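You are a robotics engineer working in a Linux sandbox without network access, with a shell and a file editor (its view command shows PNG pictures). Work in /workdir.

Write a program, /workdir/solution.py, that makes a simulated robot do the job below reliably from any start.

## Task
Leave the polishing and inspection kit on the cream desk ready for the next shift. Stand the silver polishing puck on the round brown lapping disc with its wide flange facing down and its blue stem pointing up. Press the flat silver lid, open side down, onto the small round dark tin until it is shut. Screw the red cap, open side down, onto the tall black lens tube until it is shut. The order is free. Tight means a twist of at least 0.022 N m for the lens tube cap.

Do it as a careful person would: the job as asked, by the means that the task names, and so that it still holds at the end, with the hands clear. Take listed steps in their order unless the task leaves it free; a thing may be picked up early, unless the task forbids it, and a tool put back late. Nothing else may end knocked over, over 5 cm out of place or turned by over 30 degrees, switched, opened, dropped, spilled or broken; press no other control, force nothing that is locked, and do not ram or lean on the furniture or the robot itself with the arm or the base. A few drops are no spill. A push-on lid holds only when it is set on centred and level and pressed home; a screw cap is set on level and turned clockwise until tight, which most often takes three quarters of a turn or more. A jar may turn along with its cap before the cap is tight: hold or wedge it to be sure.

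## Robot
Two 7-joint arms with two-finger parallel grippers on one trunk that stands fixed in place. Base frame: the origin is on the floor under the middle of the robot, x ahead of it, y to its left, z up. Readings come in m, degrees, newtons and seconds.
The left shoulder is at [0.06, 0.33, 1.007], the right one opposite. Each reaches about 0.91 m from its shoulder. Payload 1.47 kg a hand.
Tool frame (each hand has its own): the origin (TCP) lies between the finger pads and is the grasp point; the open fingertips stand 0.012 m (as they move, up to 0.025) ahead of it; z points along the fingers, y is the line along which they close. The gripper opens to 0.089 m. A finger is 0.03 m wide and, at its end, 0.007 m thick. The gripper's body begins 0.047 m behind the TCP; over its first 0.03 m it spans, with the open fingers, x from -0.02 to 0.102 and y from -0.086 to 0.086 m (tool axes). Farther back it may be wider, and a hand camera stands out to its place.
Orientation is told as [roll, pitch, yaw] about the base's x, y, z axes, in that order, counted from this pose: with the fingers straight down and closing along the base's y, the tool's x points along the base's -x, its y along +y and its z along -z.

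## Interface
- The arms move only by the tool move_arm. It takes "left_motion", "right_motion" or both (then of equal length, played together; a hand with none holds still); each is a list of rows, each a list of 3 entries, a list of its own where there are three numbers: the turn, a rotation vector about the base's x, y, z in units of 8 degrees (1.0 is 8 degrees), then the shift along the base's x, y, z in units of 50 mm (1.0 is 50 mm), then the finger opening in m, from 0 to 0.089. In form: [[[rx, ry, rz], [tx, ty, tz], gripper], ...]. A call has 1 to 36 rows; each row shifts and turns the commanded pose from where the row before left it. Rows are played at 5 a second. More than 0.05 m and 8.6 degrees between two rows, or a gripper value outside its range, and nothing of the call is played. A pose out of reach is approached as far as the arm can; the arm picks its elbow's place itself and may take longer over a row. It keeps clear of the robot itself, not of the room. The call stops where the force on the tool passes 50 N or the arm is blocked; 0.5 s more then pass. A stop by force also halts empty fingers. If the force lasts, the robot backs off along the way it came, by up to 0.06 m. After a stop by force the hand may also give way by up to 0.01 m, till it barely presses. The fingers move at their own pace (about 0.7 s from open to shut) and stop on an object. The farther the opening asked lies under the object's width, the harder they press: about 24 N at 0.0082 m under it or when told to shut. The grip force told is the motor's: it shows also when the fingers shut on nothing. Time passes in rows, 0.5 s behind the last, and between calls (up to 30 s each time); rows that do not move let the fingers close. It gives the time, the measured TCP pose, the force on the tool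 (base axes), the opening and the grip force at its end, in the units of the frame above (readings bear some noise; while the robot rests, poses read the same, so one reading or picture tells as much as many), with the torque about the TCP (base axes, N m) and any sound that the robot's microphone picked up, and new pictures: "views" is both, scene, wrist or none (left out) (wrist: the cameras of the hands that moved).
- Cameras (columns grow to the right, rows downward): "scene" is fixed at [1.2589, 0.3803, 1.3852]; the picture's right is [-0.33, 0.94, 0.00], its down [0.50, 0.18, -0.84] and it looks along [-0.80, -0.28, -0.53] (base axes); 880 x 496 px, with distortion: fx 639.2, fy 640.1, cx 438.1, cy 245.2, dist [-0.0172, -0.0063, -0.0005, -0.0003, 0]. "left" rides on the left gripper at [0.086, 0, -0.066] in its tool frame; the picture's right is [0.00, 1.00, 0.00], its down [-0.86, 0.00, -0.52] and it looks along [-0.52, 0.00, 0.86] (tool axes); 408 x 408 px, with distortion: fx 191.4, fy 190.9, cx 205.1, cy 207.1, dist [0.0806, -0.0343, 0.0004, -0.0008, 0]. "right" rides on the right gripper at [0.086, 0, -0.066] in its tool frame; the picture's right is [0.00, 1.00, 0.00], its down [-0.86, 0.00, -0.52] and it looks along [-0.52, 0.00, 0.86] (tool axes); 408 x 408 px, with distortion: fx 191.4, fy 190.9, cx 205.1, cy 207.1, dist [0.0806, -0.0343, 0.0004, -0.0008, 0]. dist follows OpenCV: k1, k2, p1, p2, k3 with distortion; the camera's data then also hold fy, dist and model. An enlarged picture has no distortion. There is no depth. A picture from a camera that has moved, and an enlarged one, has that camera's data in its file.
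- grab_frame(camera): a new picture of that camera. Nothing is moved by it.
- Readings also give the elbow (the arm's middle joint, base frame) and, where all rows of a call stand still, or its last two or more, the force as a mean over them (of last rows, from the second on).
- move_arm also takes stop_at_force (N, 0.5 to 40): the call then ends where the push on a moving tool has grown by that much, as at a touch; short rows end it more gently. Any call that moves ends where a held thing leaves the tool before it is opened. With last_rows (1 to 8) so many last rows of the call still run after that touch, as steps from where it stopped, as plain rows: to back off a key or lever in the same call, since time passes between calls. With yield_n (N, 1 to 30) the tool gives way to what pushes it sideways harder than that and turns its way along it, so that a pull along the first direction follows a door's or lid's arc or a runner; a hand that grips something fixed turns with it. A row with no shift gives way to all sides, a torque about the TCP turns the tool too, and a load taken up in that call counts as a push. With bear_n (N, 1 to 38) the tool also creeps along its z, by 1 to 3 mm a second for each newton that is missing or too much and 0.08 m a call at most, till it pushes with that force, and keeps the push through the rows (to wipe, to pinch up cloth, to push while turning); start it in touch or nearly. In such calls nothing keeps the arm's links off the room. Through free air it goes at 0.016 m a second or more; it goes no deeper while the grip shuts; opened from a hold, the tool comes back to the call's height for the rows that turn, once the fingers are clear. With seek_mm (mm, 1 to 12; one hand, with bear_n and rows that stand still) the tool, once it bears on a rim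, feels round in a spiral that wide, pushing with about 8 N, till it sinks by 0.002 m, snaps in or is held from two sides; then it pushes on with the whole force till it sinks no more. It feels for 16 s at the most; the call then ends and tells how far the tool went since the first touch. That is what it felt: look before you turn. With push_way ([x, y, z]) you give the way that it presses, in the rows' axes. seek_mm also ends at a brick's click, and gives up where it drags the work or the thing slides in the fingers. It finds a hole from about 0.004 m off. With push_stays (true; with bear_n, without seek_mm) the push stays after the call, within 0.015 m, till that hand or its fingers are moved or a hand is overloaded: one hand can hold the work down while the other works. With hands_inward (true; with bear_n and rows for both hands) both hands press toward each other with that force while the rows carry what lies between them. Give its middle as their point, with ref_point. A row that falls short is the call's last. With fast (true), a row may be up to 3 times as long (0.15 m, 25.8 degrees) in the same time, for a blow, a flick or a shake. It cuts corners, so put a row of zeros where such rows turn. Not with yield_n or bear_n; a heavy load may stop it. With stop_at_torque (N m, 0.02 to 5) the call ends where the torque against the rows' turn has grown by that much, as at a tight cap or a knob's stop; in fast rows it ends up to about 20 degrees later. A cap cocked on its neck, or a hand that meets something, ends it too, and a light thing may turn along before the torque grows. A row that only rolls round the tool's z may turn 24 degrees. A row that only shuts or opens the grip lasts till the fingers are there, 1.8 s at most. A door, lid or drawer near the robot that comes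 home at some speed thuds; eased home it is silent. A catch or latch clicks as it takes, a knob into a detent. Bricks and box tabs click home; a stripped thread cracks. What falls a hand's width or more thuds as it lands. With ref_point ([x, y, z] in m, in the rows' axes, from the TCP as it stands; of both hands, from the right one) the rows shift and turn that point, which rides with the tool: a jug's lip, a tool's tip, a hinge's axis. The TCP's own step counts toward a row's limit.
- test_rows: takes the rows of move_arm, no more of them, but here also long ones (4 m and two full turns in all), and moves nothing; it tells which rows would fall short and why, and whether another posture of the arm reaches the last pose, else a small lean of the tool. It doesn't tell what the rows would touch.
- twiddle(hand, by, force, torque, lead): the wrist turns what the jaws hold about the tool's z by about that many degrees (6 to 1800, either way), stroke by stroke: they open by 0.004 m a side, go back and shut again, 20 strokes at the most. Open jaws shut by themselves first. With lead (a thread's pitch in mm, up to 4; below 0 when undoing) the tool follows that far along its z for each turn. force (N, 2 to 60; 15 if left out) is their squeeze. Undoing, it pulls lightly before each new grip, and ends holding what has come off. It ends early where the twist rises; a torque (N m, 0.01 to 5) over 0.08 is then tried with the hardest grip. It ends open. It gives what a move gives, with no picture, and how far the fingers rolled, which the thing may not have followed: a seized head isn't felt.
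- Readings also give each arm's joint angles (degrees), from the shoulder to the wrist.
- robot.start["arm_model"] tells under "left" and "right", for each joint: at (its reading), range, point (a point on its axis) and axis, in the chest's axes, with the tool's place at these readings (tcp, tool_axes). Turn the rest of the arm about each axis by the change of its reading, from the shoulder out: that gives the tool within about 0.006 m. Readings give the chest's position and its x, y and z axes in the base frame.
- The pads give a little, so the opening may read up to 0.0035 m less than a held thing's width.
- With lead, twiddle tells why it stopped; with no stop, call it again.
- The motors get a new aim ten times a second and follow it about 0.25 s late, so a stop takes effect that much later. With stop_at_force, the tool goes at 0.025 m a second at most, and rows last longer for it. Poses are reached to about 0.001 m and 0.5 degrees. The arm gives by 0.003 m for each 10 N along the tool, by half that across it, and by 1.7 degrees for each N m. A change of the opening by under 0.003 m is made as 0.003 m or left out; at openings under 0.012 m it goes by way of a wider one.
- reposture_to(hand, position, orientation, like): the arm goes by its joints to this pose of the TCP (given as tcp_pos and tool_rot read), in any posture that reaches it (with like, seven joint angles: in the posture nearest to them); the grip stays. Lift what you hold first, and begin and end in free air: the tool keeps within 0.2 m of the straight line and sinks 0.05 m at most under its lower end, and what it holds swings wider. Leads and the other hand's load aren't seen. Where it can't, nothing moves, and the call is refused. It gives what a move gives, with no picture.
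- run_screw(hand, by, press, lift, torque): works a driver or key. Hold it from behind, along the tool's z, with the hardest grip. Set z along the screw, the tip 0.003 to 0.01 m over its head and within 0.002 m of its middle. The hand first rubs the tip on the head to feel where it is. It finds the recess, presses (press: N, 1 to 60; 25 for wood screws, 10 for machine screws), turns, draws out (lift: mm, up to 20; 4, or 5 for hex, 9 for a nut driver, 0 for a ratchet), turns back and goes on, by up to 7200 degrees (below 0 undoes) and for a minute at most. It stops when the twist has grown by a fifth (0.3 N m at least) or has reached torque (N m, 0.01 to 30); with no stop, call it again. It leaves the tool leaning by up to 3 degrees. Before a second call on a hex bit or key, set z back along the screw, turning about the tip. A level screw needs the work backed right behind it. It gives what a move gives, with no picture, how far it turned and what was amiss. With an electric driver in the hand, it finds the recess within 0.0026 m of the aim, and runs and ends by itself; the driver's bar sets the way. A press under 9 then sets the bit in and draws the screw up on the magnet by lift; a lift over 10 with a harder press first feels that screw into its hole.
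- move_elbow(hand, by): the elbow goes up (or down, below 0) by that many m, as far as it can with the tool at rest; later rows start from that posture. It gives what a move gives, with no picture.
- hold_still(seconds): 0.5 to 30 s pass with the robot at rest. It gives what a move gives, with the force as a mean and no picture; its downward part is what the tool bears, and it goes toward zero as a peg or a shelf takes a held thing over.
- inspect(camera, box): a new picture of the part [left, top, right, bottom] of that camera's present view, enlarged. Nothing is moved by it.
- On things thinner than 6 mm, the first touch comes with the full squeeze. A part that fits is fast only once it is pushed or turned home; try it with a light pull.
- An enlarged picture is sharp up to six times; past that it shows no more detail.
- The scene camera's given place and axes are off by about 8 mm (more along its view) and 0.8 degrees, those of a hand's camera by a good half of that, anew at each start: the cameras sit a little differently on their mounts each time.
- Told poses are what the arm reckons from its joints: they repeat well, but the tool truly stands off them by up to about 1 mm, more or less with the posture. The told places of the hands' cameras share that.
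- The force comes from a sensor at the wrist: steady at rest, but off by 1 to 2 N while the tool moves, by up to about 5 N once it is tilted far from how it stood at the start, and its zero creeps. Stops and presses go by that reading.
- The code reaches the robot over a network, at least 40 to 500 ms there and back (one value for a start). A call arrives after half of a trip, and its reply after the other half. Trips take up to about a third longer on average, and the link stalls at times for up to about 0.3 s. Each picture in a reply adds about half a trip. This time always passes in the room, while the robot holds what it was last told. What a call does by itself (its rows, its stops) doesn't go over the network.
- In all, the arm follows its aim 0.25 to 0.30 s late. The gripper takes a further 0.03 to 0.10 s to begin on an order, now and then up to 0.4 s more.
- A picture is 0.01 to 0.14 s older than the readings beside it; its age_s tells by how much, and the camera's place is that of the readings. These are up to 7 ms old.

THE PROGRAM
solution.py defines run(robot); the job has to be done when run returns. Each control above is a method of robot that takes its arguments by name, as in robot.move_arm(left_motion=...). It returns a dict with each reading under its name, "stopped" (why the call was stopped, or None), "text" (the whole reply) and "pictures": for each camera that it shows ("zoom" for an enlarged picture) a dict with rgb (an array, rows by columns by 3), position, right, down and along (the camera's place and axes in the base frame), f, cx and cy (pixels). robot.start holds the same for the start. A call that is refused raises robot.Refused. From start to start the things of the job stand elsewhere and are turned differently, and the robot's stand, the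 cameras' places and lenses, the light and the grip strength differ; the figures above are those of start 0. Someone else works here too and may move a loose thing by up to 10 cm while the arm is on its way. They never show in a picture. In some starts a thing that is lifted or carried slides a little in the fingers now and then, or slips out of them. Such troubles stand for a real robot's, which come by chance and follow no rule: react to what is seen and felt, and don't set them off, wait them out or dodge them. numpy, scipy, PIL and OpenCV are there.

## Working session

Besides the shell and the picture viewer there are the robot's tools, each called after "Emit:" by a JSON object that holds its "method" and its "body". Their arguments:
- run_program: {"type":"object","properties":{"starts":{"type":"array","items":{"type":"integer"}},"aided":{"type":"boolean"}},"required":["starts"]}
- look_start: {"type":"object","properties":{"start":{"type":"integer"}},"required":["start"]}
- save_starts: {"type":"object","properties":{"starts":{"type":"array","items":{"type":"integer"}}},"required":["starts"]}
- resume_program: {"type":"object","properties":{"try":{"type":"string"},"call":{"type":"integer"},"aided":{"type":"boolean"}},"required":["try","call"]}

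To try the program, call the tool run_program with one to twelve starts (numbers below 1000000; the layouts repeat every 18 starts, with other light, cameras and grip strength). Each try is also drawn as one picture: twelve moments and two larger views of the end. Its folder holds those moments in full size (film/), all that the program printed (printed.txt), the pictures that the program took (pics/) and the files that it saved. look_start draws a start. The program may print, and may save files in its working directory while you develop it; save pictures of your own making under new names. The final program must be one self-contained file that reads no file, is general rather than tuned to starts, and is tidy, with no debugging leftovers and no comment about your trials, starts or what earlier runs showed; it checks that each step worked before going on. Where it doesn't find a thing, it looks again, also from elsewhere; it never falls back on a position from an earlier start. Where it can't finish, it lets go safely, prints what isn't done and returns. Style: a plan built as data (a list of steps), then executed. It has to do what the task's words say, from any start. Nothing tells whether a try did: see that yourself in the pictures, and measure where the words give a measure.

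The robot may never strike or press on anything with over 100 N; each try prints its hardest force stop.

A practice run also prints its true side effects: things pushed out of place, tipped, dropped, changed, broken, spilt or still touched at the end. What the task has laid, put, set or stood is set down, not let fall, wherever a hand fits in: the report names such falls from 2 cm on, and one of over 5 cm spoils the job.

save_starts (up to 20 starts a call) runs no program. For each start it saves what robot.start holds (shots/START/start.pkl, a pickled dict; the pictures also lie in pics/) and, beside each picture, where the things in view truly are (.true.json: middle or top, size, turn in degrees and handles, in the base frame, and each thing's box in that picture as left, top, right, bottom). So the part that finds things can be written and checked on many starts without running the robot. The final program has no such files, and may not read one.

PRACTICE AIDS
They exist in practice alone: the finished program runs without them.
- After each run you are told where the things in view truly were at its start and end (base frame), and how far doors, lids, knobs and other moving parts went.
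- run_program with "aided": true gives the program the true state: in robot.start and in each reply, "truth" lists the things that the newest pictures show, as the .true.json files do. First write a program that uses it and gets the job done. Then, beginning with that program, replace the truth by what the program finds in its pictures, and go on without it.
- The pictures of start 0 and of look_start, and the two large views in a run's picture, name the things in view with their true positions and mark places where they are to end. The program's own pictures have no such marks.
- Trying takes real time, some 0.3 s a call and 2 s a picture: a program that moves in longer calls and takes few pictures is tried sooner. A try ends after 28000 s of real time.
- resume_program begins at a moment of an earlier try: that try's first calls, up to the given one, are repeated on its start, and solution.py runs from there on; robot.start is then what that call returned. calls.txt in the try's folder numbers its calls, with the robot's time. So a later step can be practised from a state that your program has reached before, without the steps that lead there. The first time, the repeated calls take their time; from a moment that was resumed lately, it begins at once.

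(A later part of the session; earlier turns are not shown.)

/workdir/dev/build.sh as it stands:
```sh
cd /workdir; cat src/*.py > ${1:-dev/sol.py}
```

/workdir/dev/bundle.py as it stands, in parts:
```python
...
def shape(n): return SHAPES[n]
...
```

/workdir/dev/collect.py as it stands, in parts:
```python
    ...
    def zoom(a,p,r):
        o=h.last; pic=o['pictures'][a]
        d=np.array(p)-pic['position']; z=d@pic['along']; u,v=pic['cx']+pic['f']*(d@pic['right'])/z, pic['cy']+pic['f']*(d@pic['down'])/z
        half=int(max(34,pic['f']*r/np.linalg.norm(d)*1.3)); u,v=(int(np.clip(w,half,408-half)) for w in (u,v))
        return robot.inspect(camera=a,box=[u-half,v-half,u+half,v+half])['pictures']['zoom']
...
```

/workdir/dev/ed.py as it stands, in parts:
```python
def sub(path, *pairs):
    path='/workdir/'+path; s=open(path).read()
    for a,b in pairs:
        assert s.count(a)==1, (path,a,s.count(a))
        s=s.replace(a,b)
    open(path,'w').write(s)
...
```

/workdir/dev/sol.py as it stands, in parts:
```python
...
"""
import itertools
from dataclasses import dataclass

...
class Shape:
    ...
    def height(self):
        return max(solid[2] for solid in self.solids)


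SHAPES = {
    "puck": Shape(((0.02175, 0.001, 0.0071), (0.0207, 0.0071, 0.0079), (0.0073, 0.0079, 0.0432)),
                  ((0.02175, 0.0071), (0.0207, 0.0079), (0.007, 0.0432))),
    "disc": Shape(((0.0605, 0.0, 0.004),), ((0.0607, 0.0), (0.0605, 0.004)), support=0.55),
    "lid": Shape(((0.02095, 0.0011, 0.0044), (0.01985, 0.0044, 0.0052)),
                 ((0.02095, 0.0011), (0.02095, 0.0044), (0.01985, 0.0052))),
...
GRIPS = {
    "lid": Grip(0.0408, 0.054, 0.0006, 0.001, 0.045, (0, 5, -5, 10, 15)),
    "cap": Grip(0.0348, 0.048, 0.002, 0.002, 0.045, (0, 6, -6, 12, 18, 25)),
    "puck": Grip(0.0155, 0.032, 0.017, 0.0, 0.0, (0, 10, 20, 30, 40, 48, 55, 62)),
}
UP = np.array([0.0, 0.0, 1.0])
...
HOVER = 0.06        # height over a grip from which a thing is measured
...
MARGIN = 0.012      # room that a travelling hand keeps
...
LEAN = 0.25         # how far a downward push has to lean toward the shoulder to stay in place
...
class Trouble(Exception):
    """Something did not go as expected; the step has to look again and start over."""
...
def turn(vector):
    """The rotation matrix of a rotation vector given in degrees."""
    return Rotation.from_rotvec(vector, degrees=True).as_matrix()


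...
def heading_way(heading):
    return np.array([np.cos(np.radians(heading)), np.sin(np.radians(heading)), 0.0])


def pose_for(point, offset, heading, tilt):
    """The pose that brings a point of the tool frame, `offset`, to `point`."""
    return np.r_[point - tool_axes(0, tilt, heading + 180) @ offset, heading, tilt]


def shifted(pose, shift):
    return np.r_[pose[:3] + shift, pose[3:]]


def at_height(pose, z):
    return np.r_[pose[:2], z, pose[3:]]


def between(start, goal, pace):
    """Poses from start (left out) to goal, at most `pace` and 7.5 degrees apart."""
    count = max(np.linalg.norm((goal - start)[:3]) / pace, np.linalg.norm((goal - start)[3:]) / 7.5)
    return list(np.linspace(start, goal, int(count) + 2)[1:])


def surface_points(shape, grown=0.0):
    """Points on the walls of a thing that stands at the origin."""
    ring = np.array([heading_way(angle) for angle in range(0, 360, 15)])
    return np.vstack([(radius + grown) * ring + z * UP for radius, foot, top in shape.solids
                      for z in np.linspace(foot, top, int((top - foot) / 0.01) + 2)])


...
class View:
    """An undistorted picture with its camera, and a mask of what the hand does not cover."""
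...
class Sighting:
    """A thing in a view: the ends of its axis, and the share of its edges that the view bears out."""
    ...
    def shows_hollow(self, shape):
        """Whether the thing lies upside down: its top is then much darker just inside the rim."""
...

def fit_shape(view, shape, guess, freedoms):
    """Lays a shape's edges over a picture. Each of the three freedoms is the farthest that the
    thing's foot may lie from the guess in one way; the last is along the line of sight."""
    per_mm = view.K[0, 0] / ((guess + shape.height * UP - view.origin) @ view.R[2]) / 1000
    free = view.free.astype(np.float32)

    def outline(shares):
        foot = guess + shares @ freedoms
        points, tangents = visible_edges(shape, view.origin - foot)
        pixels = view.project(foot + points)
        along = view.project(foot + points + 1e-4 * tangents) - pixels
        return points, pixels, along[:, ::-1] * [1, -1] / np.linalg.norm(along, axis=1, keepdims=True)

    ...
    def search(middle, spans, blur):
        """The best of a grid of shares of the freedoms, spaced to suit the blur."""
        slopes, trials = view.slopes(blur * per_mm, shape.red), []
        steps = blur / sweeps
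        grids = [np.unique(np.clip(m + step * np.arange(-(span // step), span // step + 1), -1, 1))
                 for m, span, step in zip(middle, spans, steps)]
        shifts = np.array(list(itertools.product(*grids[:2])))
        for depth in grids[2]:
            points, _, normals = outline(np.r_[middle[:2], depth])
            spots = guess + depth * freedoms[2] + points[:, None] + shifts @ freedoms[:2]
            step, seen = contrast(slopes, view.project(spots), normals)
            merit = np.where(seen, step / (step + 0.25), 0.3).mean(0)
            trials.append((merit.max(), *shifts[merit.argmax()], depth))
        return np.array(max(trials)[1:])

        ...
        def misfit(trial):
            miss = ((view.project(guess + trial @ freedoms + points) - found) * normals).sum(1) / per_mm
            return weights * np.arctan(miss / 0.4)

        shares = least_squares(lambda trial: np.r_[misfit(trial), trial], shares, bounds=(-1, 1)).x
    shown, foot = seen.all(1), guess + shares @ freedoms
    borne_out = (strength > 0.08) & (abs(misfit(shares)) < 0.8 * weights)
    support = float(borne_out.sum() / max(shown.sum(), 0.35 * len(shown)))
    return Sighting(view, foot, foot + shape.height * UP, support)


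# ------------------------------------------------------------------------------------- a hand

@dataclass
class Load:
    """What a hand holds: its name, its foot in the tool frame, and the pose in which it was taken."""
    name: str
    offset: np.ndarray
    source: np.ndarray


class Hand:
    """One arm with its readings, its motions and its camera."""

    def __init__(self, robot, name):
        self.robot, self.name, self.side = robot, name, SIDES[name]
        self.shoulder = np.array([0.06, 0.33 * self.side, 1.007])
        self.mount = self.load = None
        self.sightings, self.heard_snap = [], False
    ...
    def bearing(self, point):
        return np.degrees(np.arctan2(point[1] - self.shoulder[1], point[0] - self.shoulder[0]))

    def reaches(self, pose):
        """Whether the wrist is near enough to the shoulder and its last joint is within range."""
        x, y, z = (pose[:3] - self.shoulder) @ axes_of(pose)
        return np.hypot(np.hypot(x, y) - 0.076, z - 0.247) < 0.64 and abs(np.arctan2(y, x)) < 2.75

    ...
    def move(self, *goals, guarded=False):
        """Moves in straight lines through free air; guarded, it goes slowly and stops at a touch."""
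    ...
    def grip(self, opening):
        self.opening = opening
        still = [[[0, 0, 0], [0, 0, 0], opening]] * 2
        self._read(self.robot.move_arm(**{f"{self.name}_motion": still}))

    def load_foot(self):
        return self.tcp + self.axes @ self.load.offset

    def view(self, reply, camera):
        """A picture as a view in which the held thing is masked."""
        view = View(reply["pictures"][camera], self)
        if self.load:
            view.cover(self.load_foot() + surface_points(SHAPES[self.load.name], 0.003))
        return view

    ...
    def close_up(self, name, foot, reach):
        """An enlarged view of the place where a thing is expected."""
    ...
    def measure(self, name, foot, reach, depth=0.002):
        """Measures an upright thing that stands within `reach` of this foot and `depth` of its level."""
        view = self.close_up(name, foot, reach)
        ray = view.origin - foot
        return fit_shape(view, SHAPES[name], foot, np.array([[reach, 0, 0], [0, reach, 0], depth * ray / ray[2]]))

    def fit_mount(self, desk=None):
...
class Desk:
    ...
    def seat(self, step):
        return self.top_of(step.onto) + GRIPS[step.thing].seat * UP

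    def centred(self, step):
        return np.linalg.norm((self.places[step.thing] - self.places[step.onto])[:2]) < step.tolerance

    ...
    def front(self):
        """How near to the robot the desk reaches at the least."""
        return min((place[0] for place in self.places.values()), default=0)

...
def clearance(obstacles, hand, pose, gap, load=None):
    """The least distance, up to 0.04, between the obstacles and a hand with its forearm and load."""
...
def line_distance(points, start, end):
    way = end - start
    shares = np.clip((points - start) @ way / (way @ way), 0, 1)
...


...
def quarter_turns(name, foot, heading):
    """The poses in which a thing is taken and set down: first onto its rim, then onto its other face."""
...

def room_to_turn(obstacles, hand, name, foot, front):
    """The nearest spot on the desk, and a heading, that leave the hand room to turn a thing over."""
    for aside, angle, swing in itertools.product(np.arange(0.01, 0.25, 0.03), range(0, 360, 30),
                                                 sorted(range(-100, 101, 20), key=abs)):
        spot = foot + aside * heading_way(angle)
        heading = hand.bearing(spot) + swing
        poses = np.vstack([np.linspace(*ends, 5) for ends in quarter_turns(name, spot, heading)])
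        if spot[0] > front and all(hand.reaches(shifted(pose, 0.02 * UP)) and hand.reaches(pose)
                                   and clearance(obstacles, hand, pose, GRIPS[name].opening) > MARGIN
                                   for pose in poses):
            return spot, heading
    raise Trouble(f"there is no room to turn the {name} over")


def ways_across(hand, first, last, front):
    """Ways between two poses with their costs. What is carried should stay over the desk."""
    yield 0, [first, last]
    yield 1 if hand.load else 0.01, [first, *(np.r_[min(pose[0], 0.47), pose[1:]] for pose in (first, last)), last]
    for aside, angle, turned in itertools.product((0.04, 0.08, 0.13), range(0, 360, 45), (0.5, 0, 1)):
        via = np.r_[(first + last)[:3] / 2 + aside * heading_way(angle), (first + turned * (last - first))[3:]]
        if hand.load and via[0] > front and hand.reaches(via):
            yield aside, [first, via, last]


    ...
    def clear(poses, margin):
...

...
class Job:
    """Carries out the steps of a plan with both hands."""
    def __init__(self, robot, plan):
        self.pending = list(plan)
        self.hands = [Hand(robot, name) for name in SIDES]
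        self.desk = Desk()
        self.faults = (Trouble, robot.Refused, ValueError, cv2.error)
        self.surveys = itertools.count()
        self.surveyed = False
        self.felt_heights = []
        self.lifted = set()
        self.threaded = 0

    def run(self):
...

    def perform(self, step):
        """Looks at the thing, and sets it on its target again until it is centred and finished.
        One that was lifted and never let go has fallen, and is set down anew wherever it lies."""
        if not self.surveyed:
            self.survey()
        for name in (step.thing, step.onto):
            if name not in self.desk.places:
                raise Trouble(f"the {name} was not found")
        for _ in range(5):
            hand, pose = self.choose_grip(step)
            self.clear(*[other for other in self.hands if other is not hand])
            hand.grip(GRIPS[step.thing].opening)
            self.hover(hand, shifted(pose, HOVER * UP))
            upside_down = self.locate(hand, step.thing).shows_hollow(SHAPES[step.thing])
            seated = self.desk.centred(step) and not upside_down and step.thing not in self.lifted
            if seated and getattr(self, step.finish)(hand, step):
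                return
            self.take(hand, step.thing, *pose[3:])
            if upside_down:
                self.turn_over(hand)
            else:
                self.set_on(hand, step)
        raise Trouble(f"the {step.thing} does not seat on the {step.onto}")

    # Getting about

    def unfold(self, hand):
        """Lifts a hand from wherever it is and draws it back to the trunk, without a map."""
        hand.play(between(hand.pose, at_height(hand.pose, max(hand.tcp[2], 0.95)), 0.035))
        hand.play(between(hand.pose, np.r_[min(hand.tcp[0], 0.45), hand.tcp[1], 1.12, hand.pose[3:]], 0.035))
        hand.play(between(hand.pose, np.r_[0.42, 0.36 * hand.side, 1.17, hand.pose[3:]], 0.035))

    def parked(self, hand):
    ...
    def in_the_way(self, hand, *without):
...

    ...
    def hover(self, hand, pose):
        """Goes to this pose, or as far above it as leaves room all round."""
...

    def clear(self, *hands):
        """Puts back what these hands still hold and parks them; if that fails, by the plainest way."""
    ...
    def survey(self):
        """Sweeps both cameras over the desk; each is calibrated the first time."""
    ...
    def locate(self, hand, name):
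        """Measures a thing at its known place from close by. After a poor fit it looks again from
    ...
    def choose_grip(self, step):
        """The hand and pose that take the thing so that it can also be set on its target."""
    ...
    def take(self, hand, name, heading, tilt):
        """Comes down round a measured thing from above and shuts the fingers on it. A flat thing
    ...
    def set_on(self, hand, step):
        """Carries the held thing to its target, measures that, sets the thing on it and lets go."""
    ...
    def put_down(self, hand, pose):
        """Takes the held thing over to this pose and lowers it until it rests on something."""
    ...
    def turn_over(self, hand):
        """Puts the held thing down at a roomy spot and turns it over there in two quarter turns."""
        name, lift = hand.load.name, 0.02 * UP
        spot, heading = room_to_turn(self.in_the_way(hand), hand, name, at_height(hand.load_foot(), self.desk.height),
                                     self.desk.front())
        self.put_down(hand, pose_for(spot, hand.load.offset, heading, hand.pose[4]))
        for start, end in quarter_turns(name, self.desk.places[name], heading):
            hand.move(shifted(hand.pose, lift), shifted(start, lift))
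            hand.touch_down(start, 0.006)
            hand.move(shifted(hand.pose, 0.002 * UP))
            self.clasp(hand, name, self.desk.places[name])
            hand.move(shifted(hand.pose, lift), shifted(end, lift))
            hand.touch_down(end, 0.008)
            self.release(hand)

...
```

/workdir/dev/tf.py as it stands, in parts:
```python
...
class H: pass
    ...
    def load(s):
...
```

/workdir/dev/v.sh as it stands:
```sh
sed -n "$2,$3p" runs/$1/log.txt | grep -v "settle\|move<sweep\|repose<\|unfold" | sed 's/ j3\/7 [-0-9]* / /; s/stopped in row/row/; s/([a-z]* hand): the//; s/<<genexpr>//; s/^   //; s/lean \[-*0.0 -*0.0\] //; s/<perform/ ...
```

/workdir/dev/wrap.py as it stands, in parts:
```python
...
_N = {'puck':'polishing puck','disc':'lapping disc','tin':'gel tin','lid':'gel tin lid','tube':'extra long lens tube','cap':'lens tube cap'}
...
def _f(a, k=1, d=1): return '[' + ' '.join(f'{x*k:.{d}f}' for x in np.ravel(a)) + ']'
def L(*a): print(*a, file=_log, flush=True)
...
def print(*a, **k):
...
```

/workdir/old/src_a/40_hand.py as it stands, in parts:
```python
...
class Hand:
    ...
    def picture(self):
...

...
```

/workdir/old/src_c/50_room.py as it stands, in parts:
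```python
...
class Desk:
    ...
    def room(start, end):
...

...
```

```bash
cd /workdir && sh dev/v.sh 037_start149 192 237 170; sh dev/v.sh 037_start142 140 169 170; python3 - <<'E'
from PIL import Image
import pickle,glob
ims=[Image.open('runs/037_start149/fit20_lid.jpg')]
z=sorted(glob.glob('runs/037_start149/pics/*zoom.png'))
for f in sorted(glob.glob('runs/037_*/lean*.pkl')):
    d=pickle.load(open(f,'rb')); print(f,d[0]['log'].shape,d[2]['tilt']); ims.append(Image.fromarray(d[0]['log']))
d=pickle.load(open('runs/037_start149/fit20.pkl','rb')); ims.append(Image.fromarray(d[0]['log']))
W=Image.new('RGB',(5*300,2*300))
for i,im in enumerate(ims[:10]): W.paste(im.resize((300,300)),((i%5)*300,(i//5)*300))
W.save('dev/o145.png')
E
```

```text
234 369s l move<go<hover 11 [550.6 114.8 860.9] [0.1 -0.2 102.7] F [0.4 0.3 0.1] Tz 0.0 g 0.0 -52 
PRINT lid {'centre': [0.518, 0.118, 0.752], 'tilt': 180, 'foot_top_z': [0.75, 0.755]} aside [-42.7 47.1] 64
GRIP lid left [-54.8 0.0] bearing -25 room 6.1 1.3s
236 372s l grip<_p<run 2 [550.6 115.1 860.6] [0.1 -0.1 102.8] F [0.4 0.3 0.1] Tz -0.01 g 60.1 0.1 -52 
237 374s l move<go<hover 8 [517.7 118.0 835.5] [-0.1 0.0 124.9] F [0.4 0.2 0.0] Tz 0.0 g 60.1 -29 
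238 375s l move<_p<run 1 [518.0 118.1 835.4] [-0.1 0.0 125.5] F [0.3 0.3 0.0] Tz 0.0 g 60.1 -29 
239 378s l move<_p<run 12 5 [518.1 118.4 777.5] [-0.1 -0.1 124.9] F [0.3 0.2 0.0] Tz 0.0 g 60.1 -30 
240 380s l grip<clasp<_p 2 [518.7 118.2 779.3] [0.0 0.0 125.0] F [0.2 0.8 3.9] Tz -0.01 g 0.0 21.1 -30 
241 381s l grip<clasp<_p 2 [518.1 118.1 777.3] [-0.1 0.1 125.0] F [0.3 0.2 0.0] Tz 0.0 g 53.8 0.2 -30 
PRINT  trying to press the lid onto the tin: the lid is not where it was expected
242 385s l move<go<clear 14 [404.8 170.6 1077.0] [0.0 -0.2 155.1] F [0.6 0.2 -0.2] Tz -0.01 g 53.4 -1 
DIGEST 17s desk 0.7506 21319 {'lid': '[519 121] e[2 4]', 'tin': '[563 73] e[1 3]'}
GRIP lid left [-34.4 0.0] bearing -24 room 28.7 1.1s
280 441s l grip<_p 2 [404.9 490.7 1077.7] [-0.2 -0.1 -155.2] F [0.6 0.3 -0.1] Tz 0.0 g 53.8 0.0 16 
282 447s l move<go<hover 12 [520.0 119.9 835.6] [0.1 0.0 145.5] F [0.4 0.4 -0.1] Tz 0.01 g 53.8 -11 
FIT 20 lid [515.78 118.53 750.01] d [-3.6 -2.8 -0.6] sup 0.92 true [0.517, 0.117] 0.75 180
284 448s l move<take 1 [515.7 118.4 835.5] [0.1 0.0 145.5] F [0.6 0.5 -0.4] Tz 0.01 g 53.8 -10 
285 451s l move<touch_down<take 12 5 [515.9 118.4 779.1] [0.1 0.0 145.5] F [0.6 0.2 -0.1] Tz 0.0 g 53.8 -10 
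286 453s l touch_down<take 20 3 [515.8 118.6 776.2] [-0.1 0.0 145.5] F [0.6 0.3 0.0] Tz 0.01 g 53.8 -10 row 9: force changed 
288 455s l grip<clasp<take 2 [515.9 118.8 779.3] [-0.1 0.1 145.6] F [1.0 1.3 2.6] Tz 0.0 g 0.0 21.0 -10 
289 457s l grip<clasp<take 2 [515.5 118.0 778.7] [-0.1 -0.1 145.6] F [0.5 0.3 -0.2] Tz 0.01 g 53.4 0.1 -10 
PRINT  trying to press the lid onto the tin: the lid is not where it was expected
290 460s l move<go<clear 13 [404.4 170.2 1077.2] [-0.1 0.0 155.0] F [0.8 0.2 -0.3] Tz 0.0 g 53.4 0 
PRINT lid {'centre': [0.641, 0.019, 0.763], 'tilt': 31, 'foot_top_z': [0.75, 0.776]} aside [13.9 25.6] 29
GRIP lid right [41.0 15.0] bearing 31 room 3.9 1.5s
173 337s r grip<_p<run 2 [618.6 -50.3 859.9] [0.1 0.0 -100.3] F [-0.2 0.0 0.3] Tz -0.01 g 60.1 0.0 -49 
174 340s r move<go<hover 11 [642.2 20.1 838.2] [-0.2 15.0 -138.8] F [-0.7 -0.7 0.9] Tz 0.0 g 60.1 -12 
175 342s r move<_p<run 1 [642.2 20.2 838.7] [-0.2 15.0 -139.3] F [-0.6 -0.7 0.9] Tz 0.0 g 60.1 -11 
176 345s r move<_p<run 12 5 [642.2 20.0 780.7] [0.2 15.2 -139.2] F [-0.5 -0.7 0.7] Tz 0.01 g 60.1 -11 
177 347s r grip<clasp<_p 2 [642.2 19.8 781.1] [0.3 15.2 -138.7] F [-0.5 -0.8 0.8] Tz 0.01 g 42.5 28.5 -12 
HELD lid [-0.0 -0.3 10.2] tilt 31
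178 348s r move<_p<run 3 [654.0 41.2 780.8] [-0.2 15.0 -138.9] F [-0.4 -1.4 1.4] Tz 0.01 g 42.5 -10 
TRUTH lid [0.653, 0.04, 0.763] [0.651, 0.038, 0.752] tilt 0
179 350s r grip<release<_p 2 [654.1 41.7 780.7] [-0.2 15.0 -138.8] F [-0.4 -0.7 0.6] Tz 0.01 g 53.6 0.1 -10 
GRIP lid right [102.0 0.0] bearing 32 room 4.1 1.4s
180 352s r grip<_p 2 [654.1 41.7 780.8] [-0.2 15.0 -138.8] F [-0.6 -0.8 0.8] Tz 0.01 g 53.6 0.0 -10 
181 356s r move<go<hover 16 [652.9 39.9 834.9] [0.2 0.1 -78.3] F [0.3 0.0 0.7] Tz -0.01 g 53.6 -65 
FIT 16 lid [651.11 37.07 749.68] d [-1.7 -3.2 -0.8] sup 0.94 true [0.651, 0.038] 0.75 0
183 358s r move<take 1 [651.5 37.1 835.1] [-0.1 -0.3 -77.8] F [0.0 0.2 0.2] Tz -0.01 g 53.6 -66 
184 361s r move<touch_down<take 12 5 [651.1 37.0 779.3] [0.0 0.1 -78.2] F [-0.1 0.1 0.4] Tz -0.01 g 53.6 -65 
185 365s r touch_down<take 20 3 [651.2 37.4 772.4] [0.0 0.0 -78.2] F [0.2 0.2 1.2] Tz 0.0 g 53.6 -65 row 14: force changed 
187 368s r grip<clasp<take 2 [651.0 37.5 774.4] [0.0 0.1 -77.7] F [-0.1 0.0 0.6] Tz 0.0 g 42.5 27.9 -65 
REMOUNT left [1.1 0.6 -2.8] [-0.14 0.18 -0.21] z750.4
REMOUNT right [-1.4 -2.4 -7.4] [-0.06 -0.75 -0.32] z750.4
ROUTE lid +50  (0)
HELD lid [1.4 -0.2 -0.5] tilt 0
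188 373s r move<go<hover 20 [585.0 -22.1 810.9] [0.2 0.1 -160.4] F [-0.5 -0.1 0.4] Tz -0.01 g 42.5 11 
FIT 17 tin [627.10 -6.68 750.44] d [0.0 -0.1 0.1] sup 0.95 true [0.627, -0.006] 0.75 0
HELD lid [-14.7 -6.5 -27.1] tilt 30
190 375s r move<_l<set_on 2 [608.0 8.2 810.5] [-0.1 0.2 -160.3] F [0.3 -0.2 0.3] Tz 0.0 g 18.9 12 row 2: held thing left tool
PRINT  trying to press the lid onto the tin: the lid slipped out of the fingers
191 379s r move<go<clear 16 [382.9 -131.1 1076.3] [0.1 -0.1 -148.4] F [-0.1 -0.1 0.2] Tz -0.01 g 0.0 -1 
runs/037_start142/lean1_0.pkl (408, 408, 3) 31
runs/037_start142/lean1_1.pkl (408, 408, 3) 31
runs/037_start149/lean1_0.pkl (408, 408, 3) 0
runs/037_start149/lean1_1.pkl (408, 408, 3) 0
runs/037_start149/lean2_0.pkl (408, 408, 3) 180
runs/037_start149/lean2_1.pkl (408, 408, 3) 180
runs/037_start94/lean1_0.pkl (408, 408, 3) 32
runs/037_start94/lean1_1.pkl (408, 408, 3) 32
```

View /workdir/dev/o145.png

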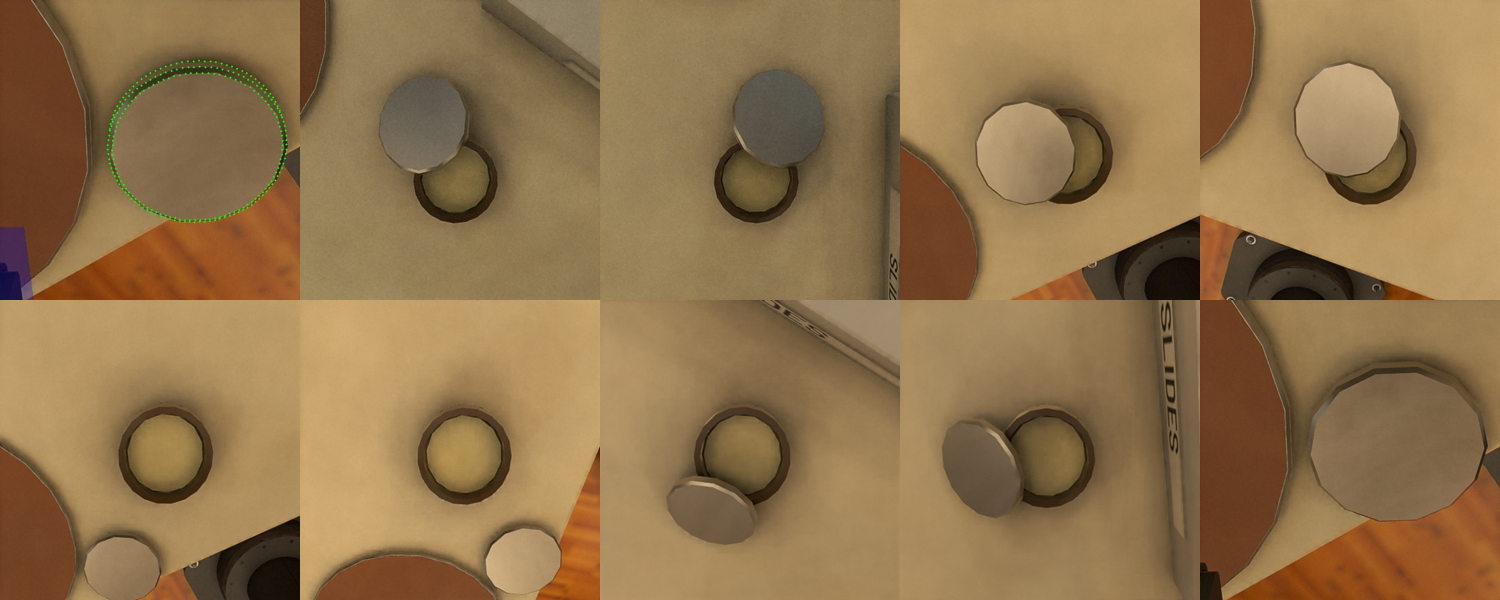

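```bash
cd /workdir && sh dev/build.sh && cat > dev/t14.py <<'E'
import sys,pickle,glob,time,copy; sys.path.insert(0,'dev')
from sol import *
def mk(d):
    v=View.__new__(View); v.__dict__.update(d); v.log=np.log(d['log'].astype(np.float32)+20); return v
for f in ['runs/037_start94/digest3.pkl','runs/037_start94/digest4.pkl','runs/037_start94/digest6.pkl','runs/037_start142/digest5.pkl']:
    _,_,d=pickle.load(open(f,'rb')); c=d['clutter']; p=d['places']
    near=c[np.linalg.norm((c-p['lid'])[:,:2],axis=1)<0.07]
    print(f,{k:v.round(3) for k,v in p.items()},len(near))
    if len(near):
        top=near[np.unique(near[:,:2].round(4),axis=0,return_index=True)[1]]
        print(((top-p['lid'])*1000).round().astype(int).tolist()[:30])
def fit_leaning(view, shape, prop, base, tilts=(31,), step=20):
    res=[]
    for direction, tilt in itertools.product(range(0,360,step), tilts):
        out=heading_way(direction); lean=turn(tilt*np.cross(UP,out))
        foot=base+(prop.radius+prop.height/np.tan(np.radians(tilt)))*out-shape.radius*lean@out
        up=copy.copy(view); up.R=view.R@lean; up.origin=foot+(view.origin-foot)@lean
        ray=(up.origin-foot)/np.linalg.norm(up.origin-foot)
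        s=fit_shape(up,shape,foot,np.array([[0.007,0,0],[0,0.007,0],0.002*ray]))
        res.append((round(s.support,2),direction,tilt,foot+lean@((s.foot+s.top)/2-foot)))
    return sorted(res,key=lambda r:-r[0])
for f in sorted(glob.glob('runs/037_*/lean*.pkl')):
    d,tin,tl,tt=pickle.load(open(f,'rb')); t=time.time()
    r=fit_leaning(mk(d),SHAPES['lid'],SHAPES['tin'],tin)
    print(f,tl['tilt'],f'{time.time()-t:.1f}s',[(a,b,c,((p-tl['centre'])*1000).round().tolist()) for a,b,c,p in r[:4]])
E
python3 dev/t14.py
```

```text
runs/037_start94/digest3.pkl {'lid': array([ 0.615, -0.048,  0.75 ]), 'tin': array([ 0.643, -0.051,  0.75 ])} 14
[[-18, -31, 15], [-15, -33, 15], [-12, -36, 15], [-6, -34, 20], [-5, -36, 15], [62, -22, 23], [64, -19, 23]]
runs/037_start94/digest4.pkl {'lid': array([ 0.615, -0.046,  0.75 ]), 'tin': array([ 0.643, -0.051,  0.75 ])} 2
[[61, -19, 13]]
runs/037_start94/digest6.pkl {'lid': array([ 0.616, -0.046,  0.75 ]), 'tin': array([ 0.643, -0.051,  0.75 ])} 38
[[-21, -29, 15], [-15, -35, 15], [-9, -33, 15], [-6, -37, 15], [-3, -34, 15], [45, -35, 15], [47, -34, 15], [60, -25, 23], [60, -33, 31], [61, -30, 23], [62, -19, 15], [66, -22, 31], [66, -5, 23], [66, 2, 23], [68, -12, 61], [69, 2, 23]]
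runs/037_start142/digest5.pkl {'lid': array([0.598, 0.001, 0.75 ]), 'tin': array([ 0.628, -0.005,  0.75 ])} 20
[[-22, -26, 13], [-22, -28, 13], [-19, -28, 13], [-17, -36, 13], [-16, -30, 13], [-14, -33, 13], [-11, -35, 13], [-9, -33, 13], [-8, -37, 13], [-5, -36, 13]]
runs/037_start142/lean1_0.pkl 31 0.6s [(0.88, 60, 31, [0.0, -1.0, -0.0]), (0.59, 40, 31, [2.0, -2.0, 3.0]), (0.48, 80, 31, [-1.0, -1.0, 4.0]), (0.22, 340, 31, [18.0, -34.0, -2.0])]
runs/037_start142/lean1_1.pkl 31 0.6s [(0.88, 60, 31, [0.0, -1.0, -0.0]), (0.64, 80, 31, [-2.0, -0.0, 3.0]), (0.49, 40, 31, [2.0, -0.0, 3.0]), (0.22, 340, 31, [19.0, -32.0, -1.0])]
runs/037_start149/lean1_0.pkl 0 0.6s [(0.18, 60, 31, [-1.0, 7.0, -2.0]), (0.16, 340, 31, [21.0, -29.0, -8.0]), (0.14, 140, 31, [-40.0, 0.0, -5.0]), (0.13, 160, 31, [-36.0, -6.0, -2.0])]
runs/037_start149/lean1_1.pkl 0 0.6s [(0.14, 320, 31, [7.0, -38.0, -4.0]), (0.13, 300, 31, [7.0, -37.0, -4.0]), (0.12, 140, 31, [-38.0, -1.0, -3.0]), (0.12, 200, 31, [-35.0, -27.0, -3.0])]
runs/037_start149/lean2_0.pkl 180 0.6s [(0.27, 100, 31, [38.0, -12.0, 10.0]), (0.26, 140, 31, [22.0, -31.0, 14.0]), (0.23, 180, 31, [17.0, -42.0, 15.0]), (0.22, 160, 31, [20.0, -34.0, 14.0])]
runs/037_start149/lean2_1.pkl 180 0.6s [(0.28, 120, 31, [35.0, -15.0, 12.0]), (0.25, 180, 31, [16.0, -40.0, 15.0]), (0.23, 160, 31, [18.0, -35.0, 13.0]), (0.19, 100, 31, [38.0, -13.0, 9.0])]
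runs/037_start94/lean1_0.pkl 32 0.6s [(0.87, 180, 31, [-2.0, -2.0, -1.0]), (0.4, 160, 31, [0.0, 1.0, 0.0]), (0.28, 200, 31, [2.0, -7.0, 5.0]), (0.21, 20, 31, [61.0, 1.0, -1.0])]
runs/037_start94/lean1_1.pkl 32 0.6s [(0.82, 180, 31, [-1.0, -1.0, -1.0]), (0.5, 160, 31, [0.0, 1.0, 0.0]), (0.23, 200, 31, [1.0, -7.0, 2.0]), (0.2, 0, 31, [59.0, -4.0, -0.0])]
```

```bash
cd /workdir && python3 - <<'E'
import sys; sys.path.insert(0,'dev')
from ed import *
sub('src/10_head.py',
 ('import itertools\nfrom dataclasses', 'import collections\nimport copy\nimport itertools\nfrom dataclasses'),
 ('''    """Points on the walls of a thing that stands at the origin."""
    ring = np.array([heading_way(angle) for angle in range(0, 360, 15)])
    return np.vstack([(radius + grown) * ring + z * UP for radius, foot, top in shape.solids
                      for z in np.linspace(foot, top, int((top - foot) / 0.01) + 2)])
''','''    """Points on the walls and tops of a thing that stands at the origin."""
    ring = np.array([heading_way(angle) for angle in range(0, 360, 15)])
    walls = [(radius + grown) * ring + z * UP for radius, foot, top in shape.solids
             for z in np.linspace(foot, top, int((top - foot) / 0.01) + 2)]
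    tops = [inner * ring + top * UP for radius, _, top in shape.solids for inner in np.arange(0.01, radius, 0.015)]
    return np.vstack(walls + tops)
'''))
sub('src/30_fit.py',
 ('''def fit_shape(view, shape, guess, freedoms):
    """Lays a shape's edges over a picture. Each of the three freedoms is the farthest that the
    thing's foot may lie from the guess in one way; the last is along the line of sight."""
''','''def fit_shape(view, shape, guess, reach, depth):
    """Lays an upright shape's edges over a picture. Its foot is free to move from the guess in
    three ways: by `reach` along x and y, and along the line of sight by `depth` in height."""
    ray = view.origin - guess
    freedoms = np.array([[reach, 0, 0], [0, reach, 0], depth * ray / ray[2]])
'''),
 ('''        for depth in grids[2]:
            points, _, normals = outline(np.r_[middle[:2], depth])
            spots = guess + depth * freedoms[2] + points[:, None] + shifts @ freedoms[:2]
''','''        for nearer in grids[2]:
            points, _, normals = outline(np.r_[middle[:2], nearer])
            spots = guess + nearer * freedoms[2] + points[:, None] + shifts @ freedoms[:2]
'''),
 ('*shifts[merit.argmax()], depth))','*shifts[merit.argmax()], nearer))'),
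 ('''    return Sighting(view, foot, foot + shape.height * UP, support)
''','''    return Sighting(view, foot, foot + shape.height * UP, support)


def ways_to_lean(shape, prop, base):
    """The feet and axes that a thing can have with one edge on the desk, propped on the rim of
    a lower thing that stands at `base`."""
    for direction, span in itertools.product(range(0, 360, 8), shape.radius * np.linspace(1.2, 2, 5)):
        if span > prop.height:
            out = heading_way(direction)
            axes = turn(np.degrees(np.arcsin(prop.height / span)) * np.cross(UP, out))
            yield base + prop.height * UP + prop.radius * out + (span - shape.radius) * axes @ out, axes


def fit_leaning(view, shape, foot, axes):
    """Lays a leaning shape over a picture, by leaning the camera the other way."""
    leant = copy.copy(view)
    leant.R, leant.origin = view.R @ axes, foot + (view.origin - foot) @ axes
    upright = fit_shape(leant, shape, foot, 0.007, 0.002)
    return Sighting(view, *(foot + axes @ (end - foot) for end in (upright.foot, upright.top)), upright.support)
'''))
sub('src/40_hand.py',
 ('''        view = self.close_up(name, foot, reach)
        ray = view.origin - foot
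        return fit_shape(view, SHAPES[name], foot, np.array([[reach, 0, 0], [0, reach, 0], depth * ray / ray[2]]))
''','''        return fit_shape(self.close_up(name, foot, reach), SHAPES[name], foot, reach, depth)
'''))
span('src/50_room.py','def room_to_turn','def ways_across','''def roomy_spot(obstacles, hand, name, foot, front):
    """The nearest free spot on the desk, and a heading, that leave the hand room to turn a thing over."""
    for aside, angle, swing in itertools.product(np.arange(0.01, 0.25, 0.03), range(0, 360, 30),
                                                 sorted(range(-100, 101, 20), key=abs)):
        spot = foot + aside * heading_way(angle)
        heading = hand.bearing(spot) + swing
        poses = np.vstack([np.linspace(*ends, 5) for ends in quarter_turns(name, spot, heading)])
        free = spot[0] > front and line_distance(obstacles, spot, spot + 0.1 * UP) > SHAPES[name].radius + MARGIN
        if free and all(hand.reaches(shifted(pose, 0.02 * UP)) and hand.reaches(pose)
                        and clearance(obstacles, hand, pose, GRIPS[name].opening) > MARGIN for pose in poses):
            return spot, heading
    raise Trouble(f"there is no room to lay the {name} aside")


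''')
span('src/60_job.py','    def perform','    # Getting about','''    def perform(self, step):
        """Looks at the thing, and sets it on its target again until it is centred and finished.
        One that was lifted and never let go has fallen, and is set down anew wherever it lies.
        One that has fallen and keeps refusing to shut is taken to lie upside down."""
        if not self.surveyed:
            self.survey()
        name = step.thing
        for wanted in (name, step.onto):
            if wanted not in self.desk.places:
                raise Trouble(f"the {wanted} was not found")
        for _ in range(6):
            hand, pose = self.approach(step)
            if self.leans(hand, step):
                hand, pose = self.approach(step)
                self.take(hand, name, *pose[3:])
                self.lay_aside(hand)
                continue
            upside_down = self.locate(hand, name).shows_hollow(SHAPES[name])
            if self.desk.centred(step) and not upside_down and name not in self.lifted:
                if getattr(self, step.finish)(hand, step):
                    return
                upside_down = self.refusals[name] >= 2
            self.take(hand, name, *pose[3:])
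            if upside_down:
                self.turn_over(hand)
            else:
                self.set_on(hand, step)
        raise Trouble(f"the {name} does not seat on the {step.onto}")

''')
sub('src/60_job.py',
 ('''        self.lifted = set()
''','''        self.lifted = set()
        self.refusals = collections.Counter()
'''),
 ('''        One that has fallen and keeps refusing to shut is taken to lie upside down."""''','''        One that looks alike from both sides and keeps refusing to shut is taken to be upside down."""'),
 ('''    # Taking and setting down
''','''    def leans(self, hand, step):
        """Whether the thing has come to lean on the rim of its target; if so, its place is noted."""
        shape, place = SHAPES[step.thing], at_height(self.desk.places[step.thing], self.desk.height)
        ways = [(foot, axes) for foot, axes in ways_to_lean(shape, SHAPES[step.onto], self.desk.places[step.onto])
                if np.linalg.norm((foot - place)[:2]) < 0.014]
        if not ways:
            return False
        view = hand.close_up(step.thing, place, 0.02)
        best = max((fit_leaning(view, shape, *way) for way in ways), key=lambda sighting: sighting.support)
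        if best.support >= shape.support:
            self.desk.places[step.thing] = at_height((best.foot + best.top) / 2, self.desk.height)
        return best.support >= shape.support

    # Taking and setting down

    def approach(self, step):
        """Brings an open hand over the thing. Returns that hand and the pose of its grip."""
        hand, pose = self.choose_grip(step)
        self.clear(*[other for other in self.hands if other is not hand])
        hand.grip(GRIPS[step.thing].opening)
        self.hover(hand, shifted(pose, HOVER * UP))
        return hand, pose
'''),
 ('''    def turn_over(self, hand):
        """Puts the held thing down at a roomy spot and turns it over there in two quarter turns."""
        name, lift = hand.load.name, 0.02 * UP
        spot, heading = room_to_turn(self.in_the_way(hand), hand, name, at_height(hand.load_foot(), self.desk.height),
                                     self.desk.front())
        self.put_down(hand, pose_for(spot, hand.load.offset, heading, hand.pose[4]))
''','''    def lay_aside(self, hand):
        """Puts the held thing down at a roomy spot, and returns the heading for which there is room."""
        below = at_height(hand.load_foot(), self.desk.height)
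        spot, heading = roomy_spot(self.in_the_way(hand), hand, hand.load.name, below, self.desk.front())
        self.put_down(hand, pose_for(spot, hand.load.offset, heading, hand.pose[4]))
        return heading

    def turn_over(self, hand):
        """Lays the held thing aside and turns it over there in two quarter turns."""
        name, lift = hand.load.name, 0.02 * UP
        heading = self.lay_aside(hand)
        self.refusals[name] = 0
'''),
 ('''        self.locate(hand, step.thing)
        return shut
''','''        self.locate(hand, step.thing)
        self.refusals[step.thing] += not shut
        return shut
'''))
E
cat > dev/fault5.py <<'E'


# forced drops on the target's rim
_rng = np.random.default_rng(int(_tm.time() * 1000) % 100000 + __import__('os').getpid())
_D = {'lid': 2, 'puck': 2, 'a': _rng.uniform(0, 360)}
_la = Job.land
def _l(s, hand, step, heading, tilt):
    if _D.get(step.thing):
        _D[step.thing] -= 1; seat = s.desk.seat(step)
        d = _rng.uniform(23, 34) if step.thing == 'lid' else _rng.uniform(63, 79)
        for _ in range(50):
            _D['a'] += _rng.uniform(70, 110); p = at_height(pose_for(seat + d / 1000 * heading_way(_D['a']), hand.load.offset, heading, tilt), hand.tcp[2])
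            if (seat + d / 1000 * heading_way(_D['a']))[0] > 0.545 and hand.reaches(p) and all(clearance(s.in_the_way(hand), hand, q, 0.06, hand.load) > 0.006 for q in between(hand.pose, p, 0.01)): break
        hand.move(p)
        L('PRINT drop', step.thing, round(d), round(_D['a']) % 360); hand.load = None; hand.grip(0.06); hand.grip(0.0)
        raise Trouble('forced drop')
    return _la(s, hand, step, heading, tilt)
Job.land = _l
Job.screw = lambda s, hand, step: True
_fl = fit_leaning
def fit_leaning(*a):
    global fit_shape
    keep = fit_shape; fit_shape = _fit
    try: r = _fl(*a)
    finally: fit_shape = keep
    _S.setdefault('leans', []).append(r); return r
_le = Job.leans
def _lean(s, hand, step):
    _S['leans'] = []; t = _tm.process_time(); r = _le(s, hand, step)
    if _S['leans']:
        b = max(_S['leans'], key=lambda x: x.support); tr = _T.get(_N[step.thing])
        L('PRINT LEAN', step.thing, r, len(_S['leans']), f'{b.support:.2f} tilt {np.degrees(np.arccos((b.top - b.foot)[2] / np.linalg.norm(b.top - b.foot))):.0f} {_tm.process_time() - t:.0f}s', *(['true', tr['tilt'], _f((b.top + b.foot) / 2 - tr['centre'], 1000, 0)] if tr else []))
        _pk.dump((dict(vars(b.view), log=(np.exp(b.view.log) - 20).round().astype(np.uint8)), step.thing, dict(s.desk.places), tr), open(f"lean{_S['n']}.pkl", 'wb'))
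    return r
Job.leans = _lean
E
sh dev/dev.sh && cat dev/fault5.py >> solution.py; awk 'length>120' src/*.py; python3 - <<'E'
import sys; sys.path.insert(0,'/workdir/dev')
from sol import *
import pickle,glob,time
def mk(d):
    v=View.__new__(View); v.__dict__.update(d); v.log=np.log(d['log'].astype(np.float32)+20); return v
for f in ['runs/037_start94/fit15.pkl','runs/037_start94/fit16.pkl','runs/037_start142/fit18.pkl','runs/037_start142/fit19.pkl','runs/037_start142/fit21.pkl','runs/037_start142/fit16.pkl']:
    d,name,g,a=pickle.load(open(f,'rb')); base=np.array([0.643,-0.051,0.7496]) if '94' in f else np.array([0.629,-0.005,0.7504])
    ways=[(p,x) for p,x in ways_to_lean(SHAPES['lid'],SHAPES['tin'],base) if np.linalg.norm((p-g)[:2])<0.014]; t=time.time()
    b=max((fit_leaning(mk(d),SHAPES['lid'],*w) for w in ways),key=lambda s:s.support,default=None)
    print(f,len(ways),b and (round(b.support,2),((b.foot+b.top)/2).round(4)),round(time.time()-t,1))
E
```

```text
  File "<stdin>", line 160
    '''))
    ^
SyntaxError: unterminated triple-quoted string literal (detected at line 160)
Traceback (most recent call last):
  File "<stdin>", line 8, in <module>
NameError: name 'ways_to_lean' is not defined
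```

```bash
cd /workdir && diff -r src old/src_g && python3 - <<'E'
import sys; sys.path.insert(0,'dev')
from ed import *
sub('src/10_head.py',
 ('import itertools\nfrom dataclasses', 'import collections\nimport copy\nimport itertools\nfrom dataclasses'),
 ('''    """Points on the walls of a thing that stands at the origin."""
    ring = np.array([heading_way(angle) for angle in range(0, 360, 15)])
    return np.vstack([(radius + grown) * ring + z * UP for radius, foot, top in shape.solids
                      for z in np.linspace(foot, top, int((top - foot) / 0.01) + 2)])
''','''    """Points on the walls and tops of a thing that stands at the origin."""
    ring = np.array([heading_way(angle) for angle in range(0, 360, 15)])
    walls = [(radius + grown) * ring + z * UP for radius, foot, top in shape.solids
             for z in np.linspace(foot, top, int((top - foot) / 0.01) + 2)]
    tops = [inner * ring + top * UP for radius, _, top in shape.solids for inner in np.arange(0.01, radius, 0.015)]
    return np.vstack(walls + tops)
'''))
sub('src/30_fit.py',
 ('''def fit_shape(view, shape, guess, freedoms):
    """Lays a shape's edges over a picture. Each of the three freedoms is the farthest that the
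    thing's foot may lie from the guess in one way; the last is along the line of sight."""
''','''def fit_shape(view, shape, guess, reach, depth):
    """Lays an upright shape's edges over a picture. Its foot is free to move from the guess in
    three ways: by `reach` along x and y, and along the line of sight by `depth` in height."""
    ray = view.origin - guess
    freedoms = np.array([[reach, 0, 0], [0, reach, 0], depth * ray / ray[2]])
'''),
 ('''        for depth in grids[2]:
            points, _, normals = outline(np.r_[middle[:2], depth])
            spots = guess + depth * freedoms[2] + points[:, None] + shifts @ freedoms[:2]
''','''        for nearer in grids[2]:
            points, _, normals = outline(np.r_[middle[:2], nearer])
            spots = guess + nearer * freedoms[2] + points[:, None] + shifts @ freedoms[:2]
'''),
 ('*shifts[merit.argmax()], depth))','*shifts[merit.argmax()], nearer))'),
 ('''    return Sighting(view, foot, foot + shape.height * UP, support)
''','''    return Sighting(view, foot, foot + shape.height * UP, support)


def ways_to_lean(shape, prop, base):
    """The feet and axes that a thing can have with one edge on the desk, propped on the rim of
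    a lower thing that stands at `base`."""
    for direction, span in itertools.product(range(0, 360, 8), shape.radius * np.linspace(1.2, 2, 5)):
        if span > prop.height:
            out = heading_way(direction)
            axes = turn(np.degrees(np.arcsin(prop.height / span)) * np.cross(UP, out))
            yield base + prop.height * UP + prop.radius * out + (span - shape.radius) * axes @ out, axes


def fit_leaning(view, shape, foot, axes):
    """Lays a leaning shape over a picture, by leaning the camera the other way."""
    leant = copy.copy(view)
    leant.R, leant.origin = view.R @ axes, foot + (view.origin - foot) @ axes
    upright = fit_shape(leant, shape, foot, 0.007, 0.002)
    return Sighting(view, *(foot + axes @ (end - foot) for end in (upright.foot, upright.top)), upright.support)
'''))
sub('src/40_hand.py',
 ('''        view = self.close_up(name, foot, reach)
        ray = view.origin - foot
        return fit_shape(view, SHAPES[name], foot, np.array([[reach, 0, 0], [0, reach, 0], depth * ray / ray[2]]))
''','''        return fit_shape(self.close_up(name, foot, reach), SHAPES[name], foot, reach, depth)
'''))
span('src/50_room.py','def room_to_turn','def ways_across','''def roomy_spot(obstacles, hand, name, foot, front):
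    """The nearest free spot on the desk, and a heading, that leave the hand room to turn a thing over."""
    for aside, angle, swing in itertools.product(np.arange(0.01, 0.25, 0.03), range(0, 360, 30),
                                                 sorted(range(-100, 101, 20), key=abs)):
        spot = foot + aside * heading_way(angle)
        heading = hand.bearing(spot) + swing
        poses = np.vstack([np.linspace(*ends, 5) for ends in quarter_turns(name, spot, heading)])
        free = spot[0] > front and line_distance(obstacles, spot, spot + 0.1 * UP) > SHAPES[name].radius + MARGIN
        if free and all(hand.reaches(shifted(pose, 0.02 * UP)) and hand.reaches(pose)
                        and clearance(obstacles, hand, pose, GRIPS[name].opening) > MARGIN for pose in poses):
            return spot, heading
    raise Trouble(f"there is no room to lay the {name} aside")


''')
span('src/60_job.py','    def perform','    # Getting about','''    def perform(self, step):
        """Looks at the thing, and sets it on its target again until it is centred and finished.
        One that was lifted and never let go has fallen, and is set down anew wherever it lies.
        One that looks alike from both sides and keeps refusing to shut is taken to be upside down."""
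        if not self.surveyed:
            self.survey()
        name = step.thing
        for wanted in (name, step.onto):
            if wanted not in self.desk.places:
                raise Trouble(f"the {wanted} was not found")
        for _ in range(6):
            hand, pose = self.approach(step)
            if self.leans(hand, step):
                hand, pose = self.approach(step)
                self.take(hand, name, *pose[3:])
                self.lay_aside(hand)
                continue
            upside_down = self.locate(hand, name).shows_hollow(SHAPES[name])
            if self.desk.centred(step) and not upside_down and name not in self.lifted:
                if getattr(self, step.finish)(hand, step):
                    return
                upside_down = self.refusals[name] >= 2
            self.take(hand, name, *pose[3:])
            if upside_down:
                self.turn_over(hand)
            else:
                self.set_on(hand, step)
        raise Trouble(f"the {name} does not seat on the {step.onto}")

''')
sub('src/60_job.py',
 ('''        self.lifted = set()
''','''        self.lifted = set()
        self.refusals = collections.Counter()
'''),
 ('''    # Taking and setting down
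''','''    def leans(self, hand, step):
        """Whether the thing has come to lean on the rim of its target; if so, its place is noted."""
        shape, place = SHAPES[step.thing], at_height(self.desk.places[step.thing], self.desk.height)
        ways = [(foot, axes) for foot, axes in ways_to_lean(shape, SHAPES[step.onto], self.desk.places[step.onto])
                if np.linalg.norm((foot - place)[:2]) < 0.014]
        if not ways:
            return False
        view = hand.close_up(step.thing, place, 0.02)
        best = max((fit_leaning(view, shape, *way) for way in ways), key=lambda sighting: sighting.support)
        if best.support >= shape.support:
            self.desk.places[step.thing] = at_height((best.foot + best.top) / 2, self.desk.height)
        return best.support >= shape.support

    # Taking and setting down

    def approach(self, step):
        """Brings an open hand over the thing. Returns that hand and the pose of its grip."""
        hand, pose = self.choose_grip(step)
        self.clear(*[other for other in self.hands if other is not hand])
        hand.grip(GRIPS[step.thing].opening)
        self.hover(hand, shifted(pose, HOVER * UP))
        return hand, pose
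'''),
 ('''    def turn_over(self, hand):
        """Puts the held thing down at a roomy spot and turns it over there in two quarter turns."""
        name, lift = hand.load.name, 0.02 * UP
        spot, heading = room_to_turn(self.in_the_way(hand), hand, name, at_height(hand.load_foot(), self.desk.height),
                                     self.desk.front())
        self.put_down(hand, pose_for(spot, hand.load.offset, heading, hand.pose[4]))
''','''    def lay_aside(self, hand):
        """Puts the held thing down at a roomy spot, and returns the heading for which there is room."""
        below = at_height(hand.load_foot(), self.desk.height)
        spot, heading = roomy_spot(self.in_the_way(hand), hand, hand.load.name, below, self.desk.front())
        self.put_down(hand, pose_for(spot, hand.load.offset, heading, hand.pose[4]))
        return heading

    def turn_over(self, hand):
        """Lays the held thing aside and turns it over there in two quarter turns."""
        name, lift = hand.load.name, 0.02 * UP
        heading = self.lay_aside(hand)
        self.refusals[name] = 0
'''),
 ('''        self.locate(hand, step.thing)
        return shut
''','''        self.locate(hand, step.thing)
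        self.refusals[step.thing] += not shut
        return shut
'''))
E
sh dev/dev.sh && cat dev/fault5.py >> solution.py; awk 'length>120' src/*.py; python3 - <<'E'
import sys; sys.path.insert(0,'/workdir/dev')
from sol import *
import pickle,glob,time
def mk(d):
    v=View.__new__(View); v.__dict__.update(d); v.log=np.log(d['log'].astype(np.float32)+20); return v
for f in ['runs/037_start94/fit15.pkl','runs/037_start94/fit16.pkl','runs/037_start142/fit18.pkl','runs/037_start142/fit19.pkl','runs/037_start142/fit21.pkl','runs/037_start142/fit16.pkl']:
    d,name,g,a=pickle.load(open(f,'rb')); base=np.array([0.643,-0.051,0.7496]) if '94' in f else np.array([0.629,-0.005,0.7504])
    ways=[(p,x) for p,x in ways_to_lean(SHAPES['lid'],SHAPES['tin'],base) if np.linalg.norm((p-g)[:2])<0.014]; t=time.time()
    b=max((fit_leaning(mk(d),SHAPES['lid'],*w) for w in ways),key=lambda s:s.support,default=None)
    print(f,len(ways),b and (round(b.support,2),((b.foot+b.top)/2).round(4)),round(time.time()-t,1))
E
```

```text
runs/037_start94/fit15.pkl 31 (0.72, array([ 0.6117, -0.0508,  0.7634])) 1.3
runs/037_start94/fit16.pkl 31 (0.76, array([ 0.6116, -0.0508,  0.7636])) 1.2
runs/037_start142/fit18.pkl 28 (0.87, array([ 0.5956, -0.0062,  0.7597])) 1.1
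runs/037_start142/fit19.pkl 28 (0.85, array([ 0.5954, -0.0059,  0.7596])) 1.1
runs/037_start142/fit21.pkl 30 (0.78, array([ 0.5946, -0.0041,  0.7606])) 1.1
runs/037_start142/fit16.pkl 2 (0.52, array([0.6505, 0.0363, 0.7562])) 0.1
```

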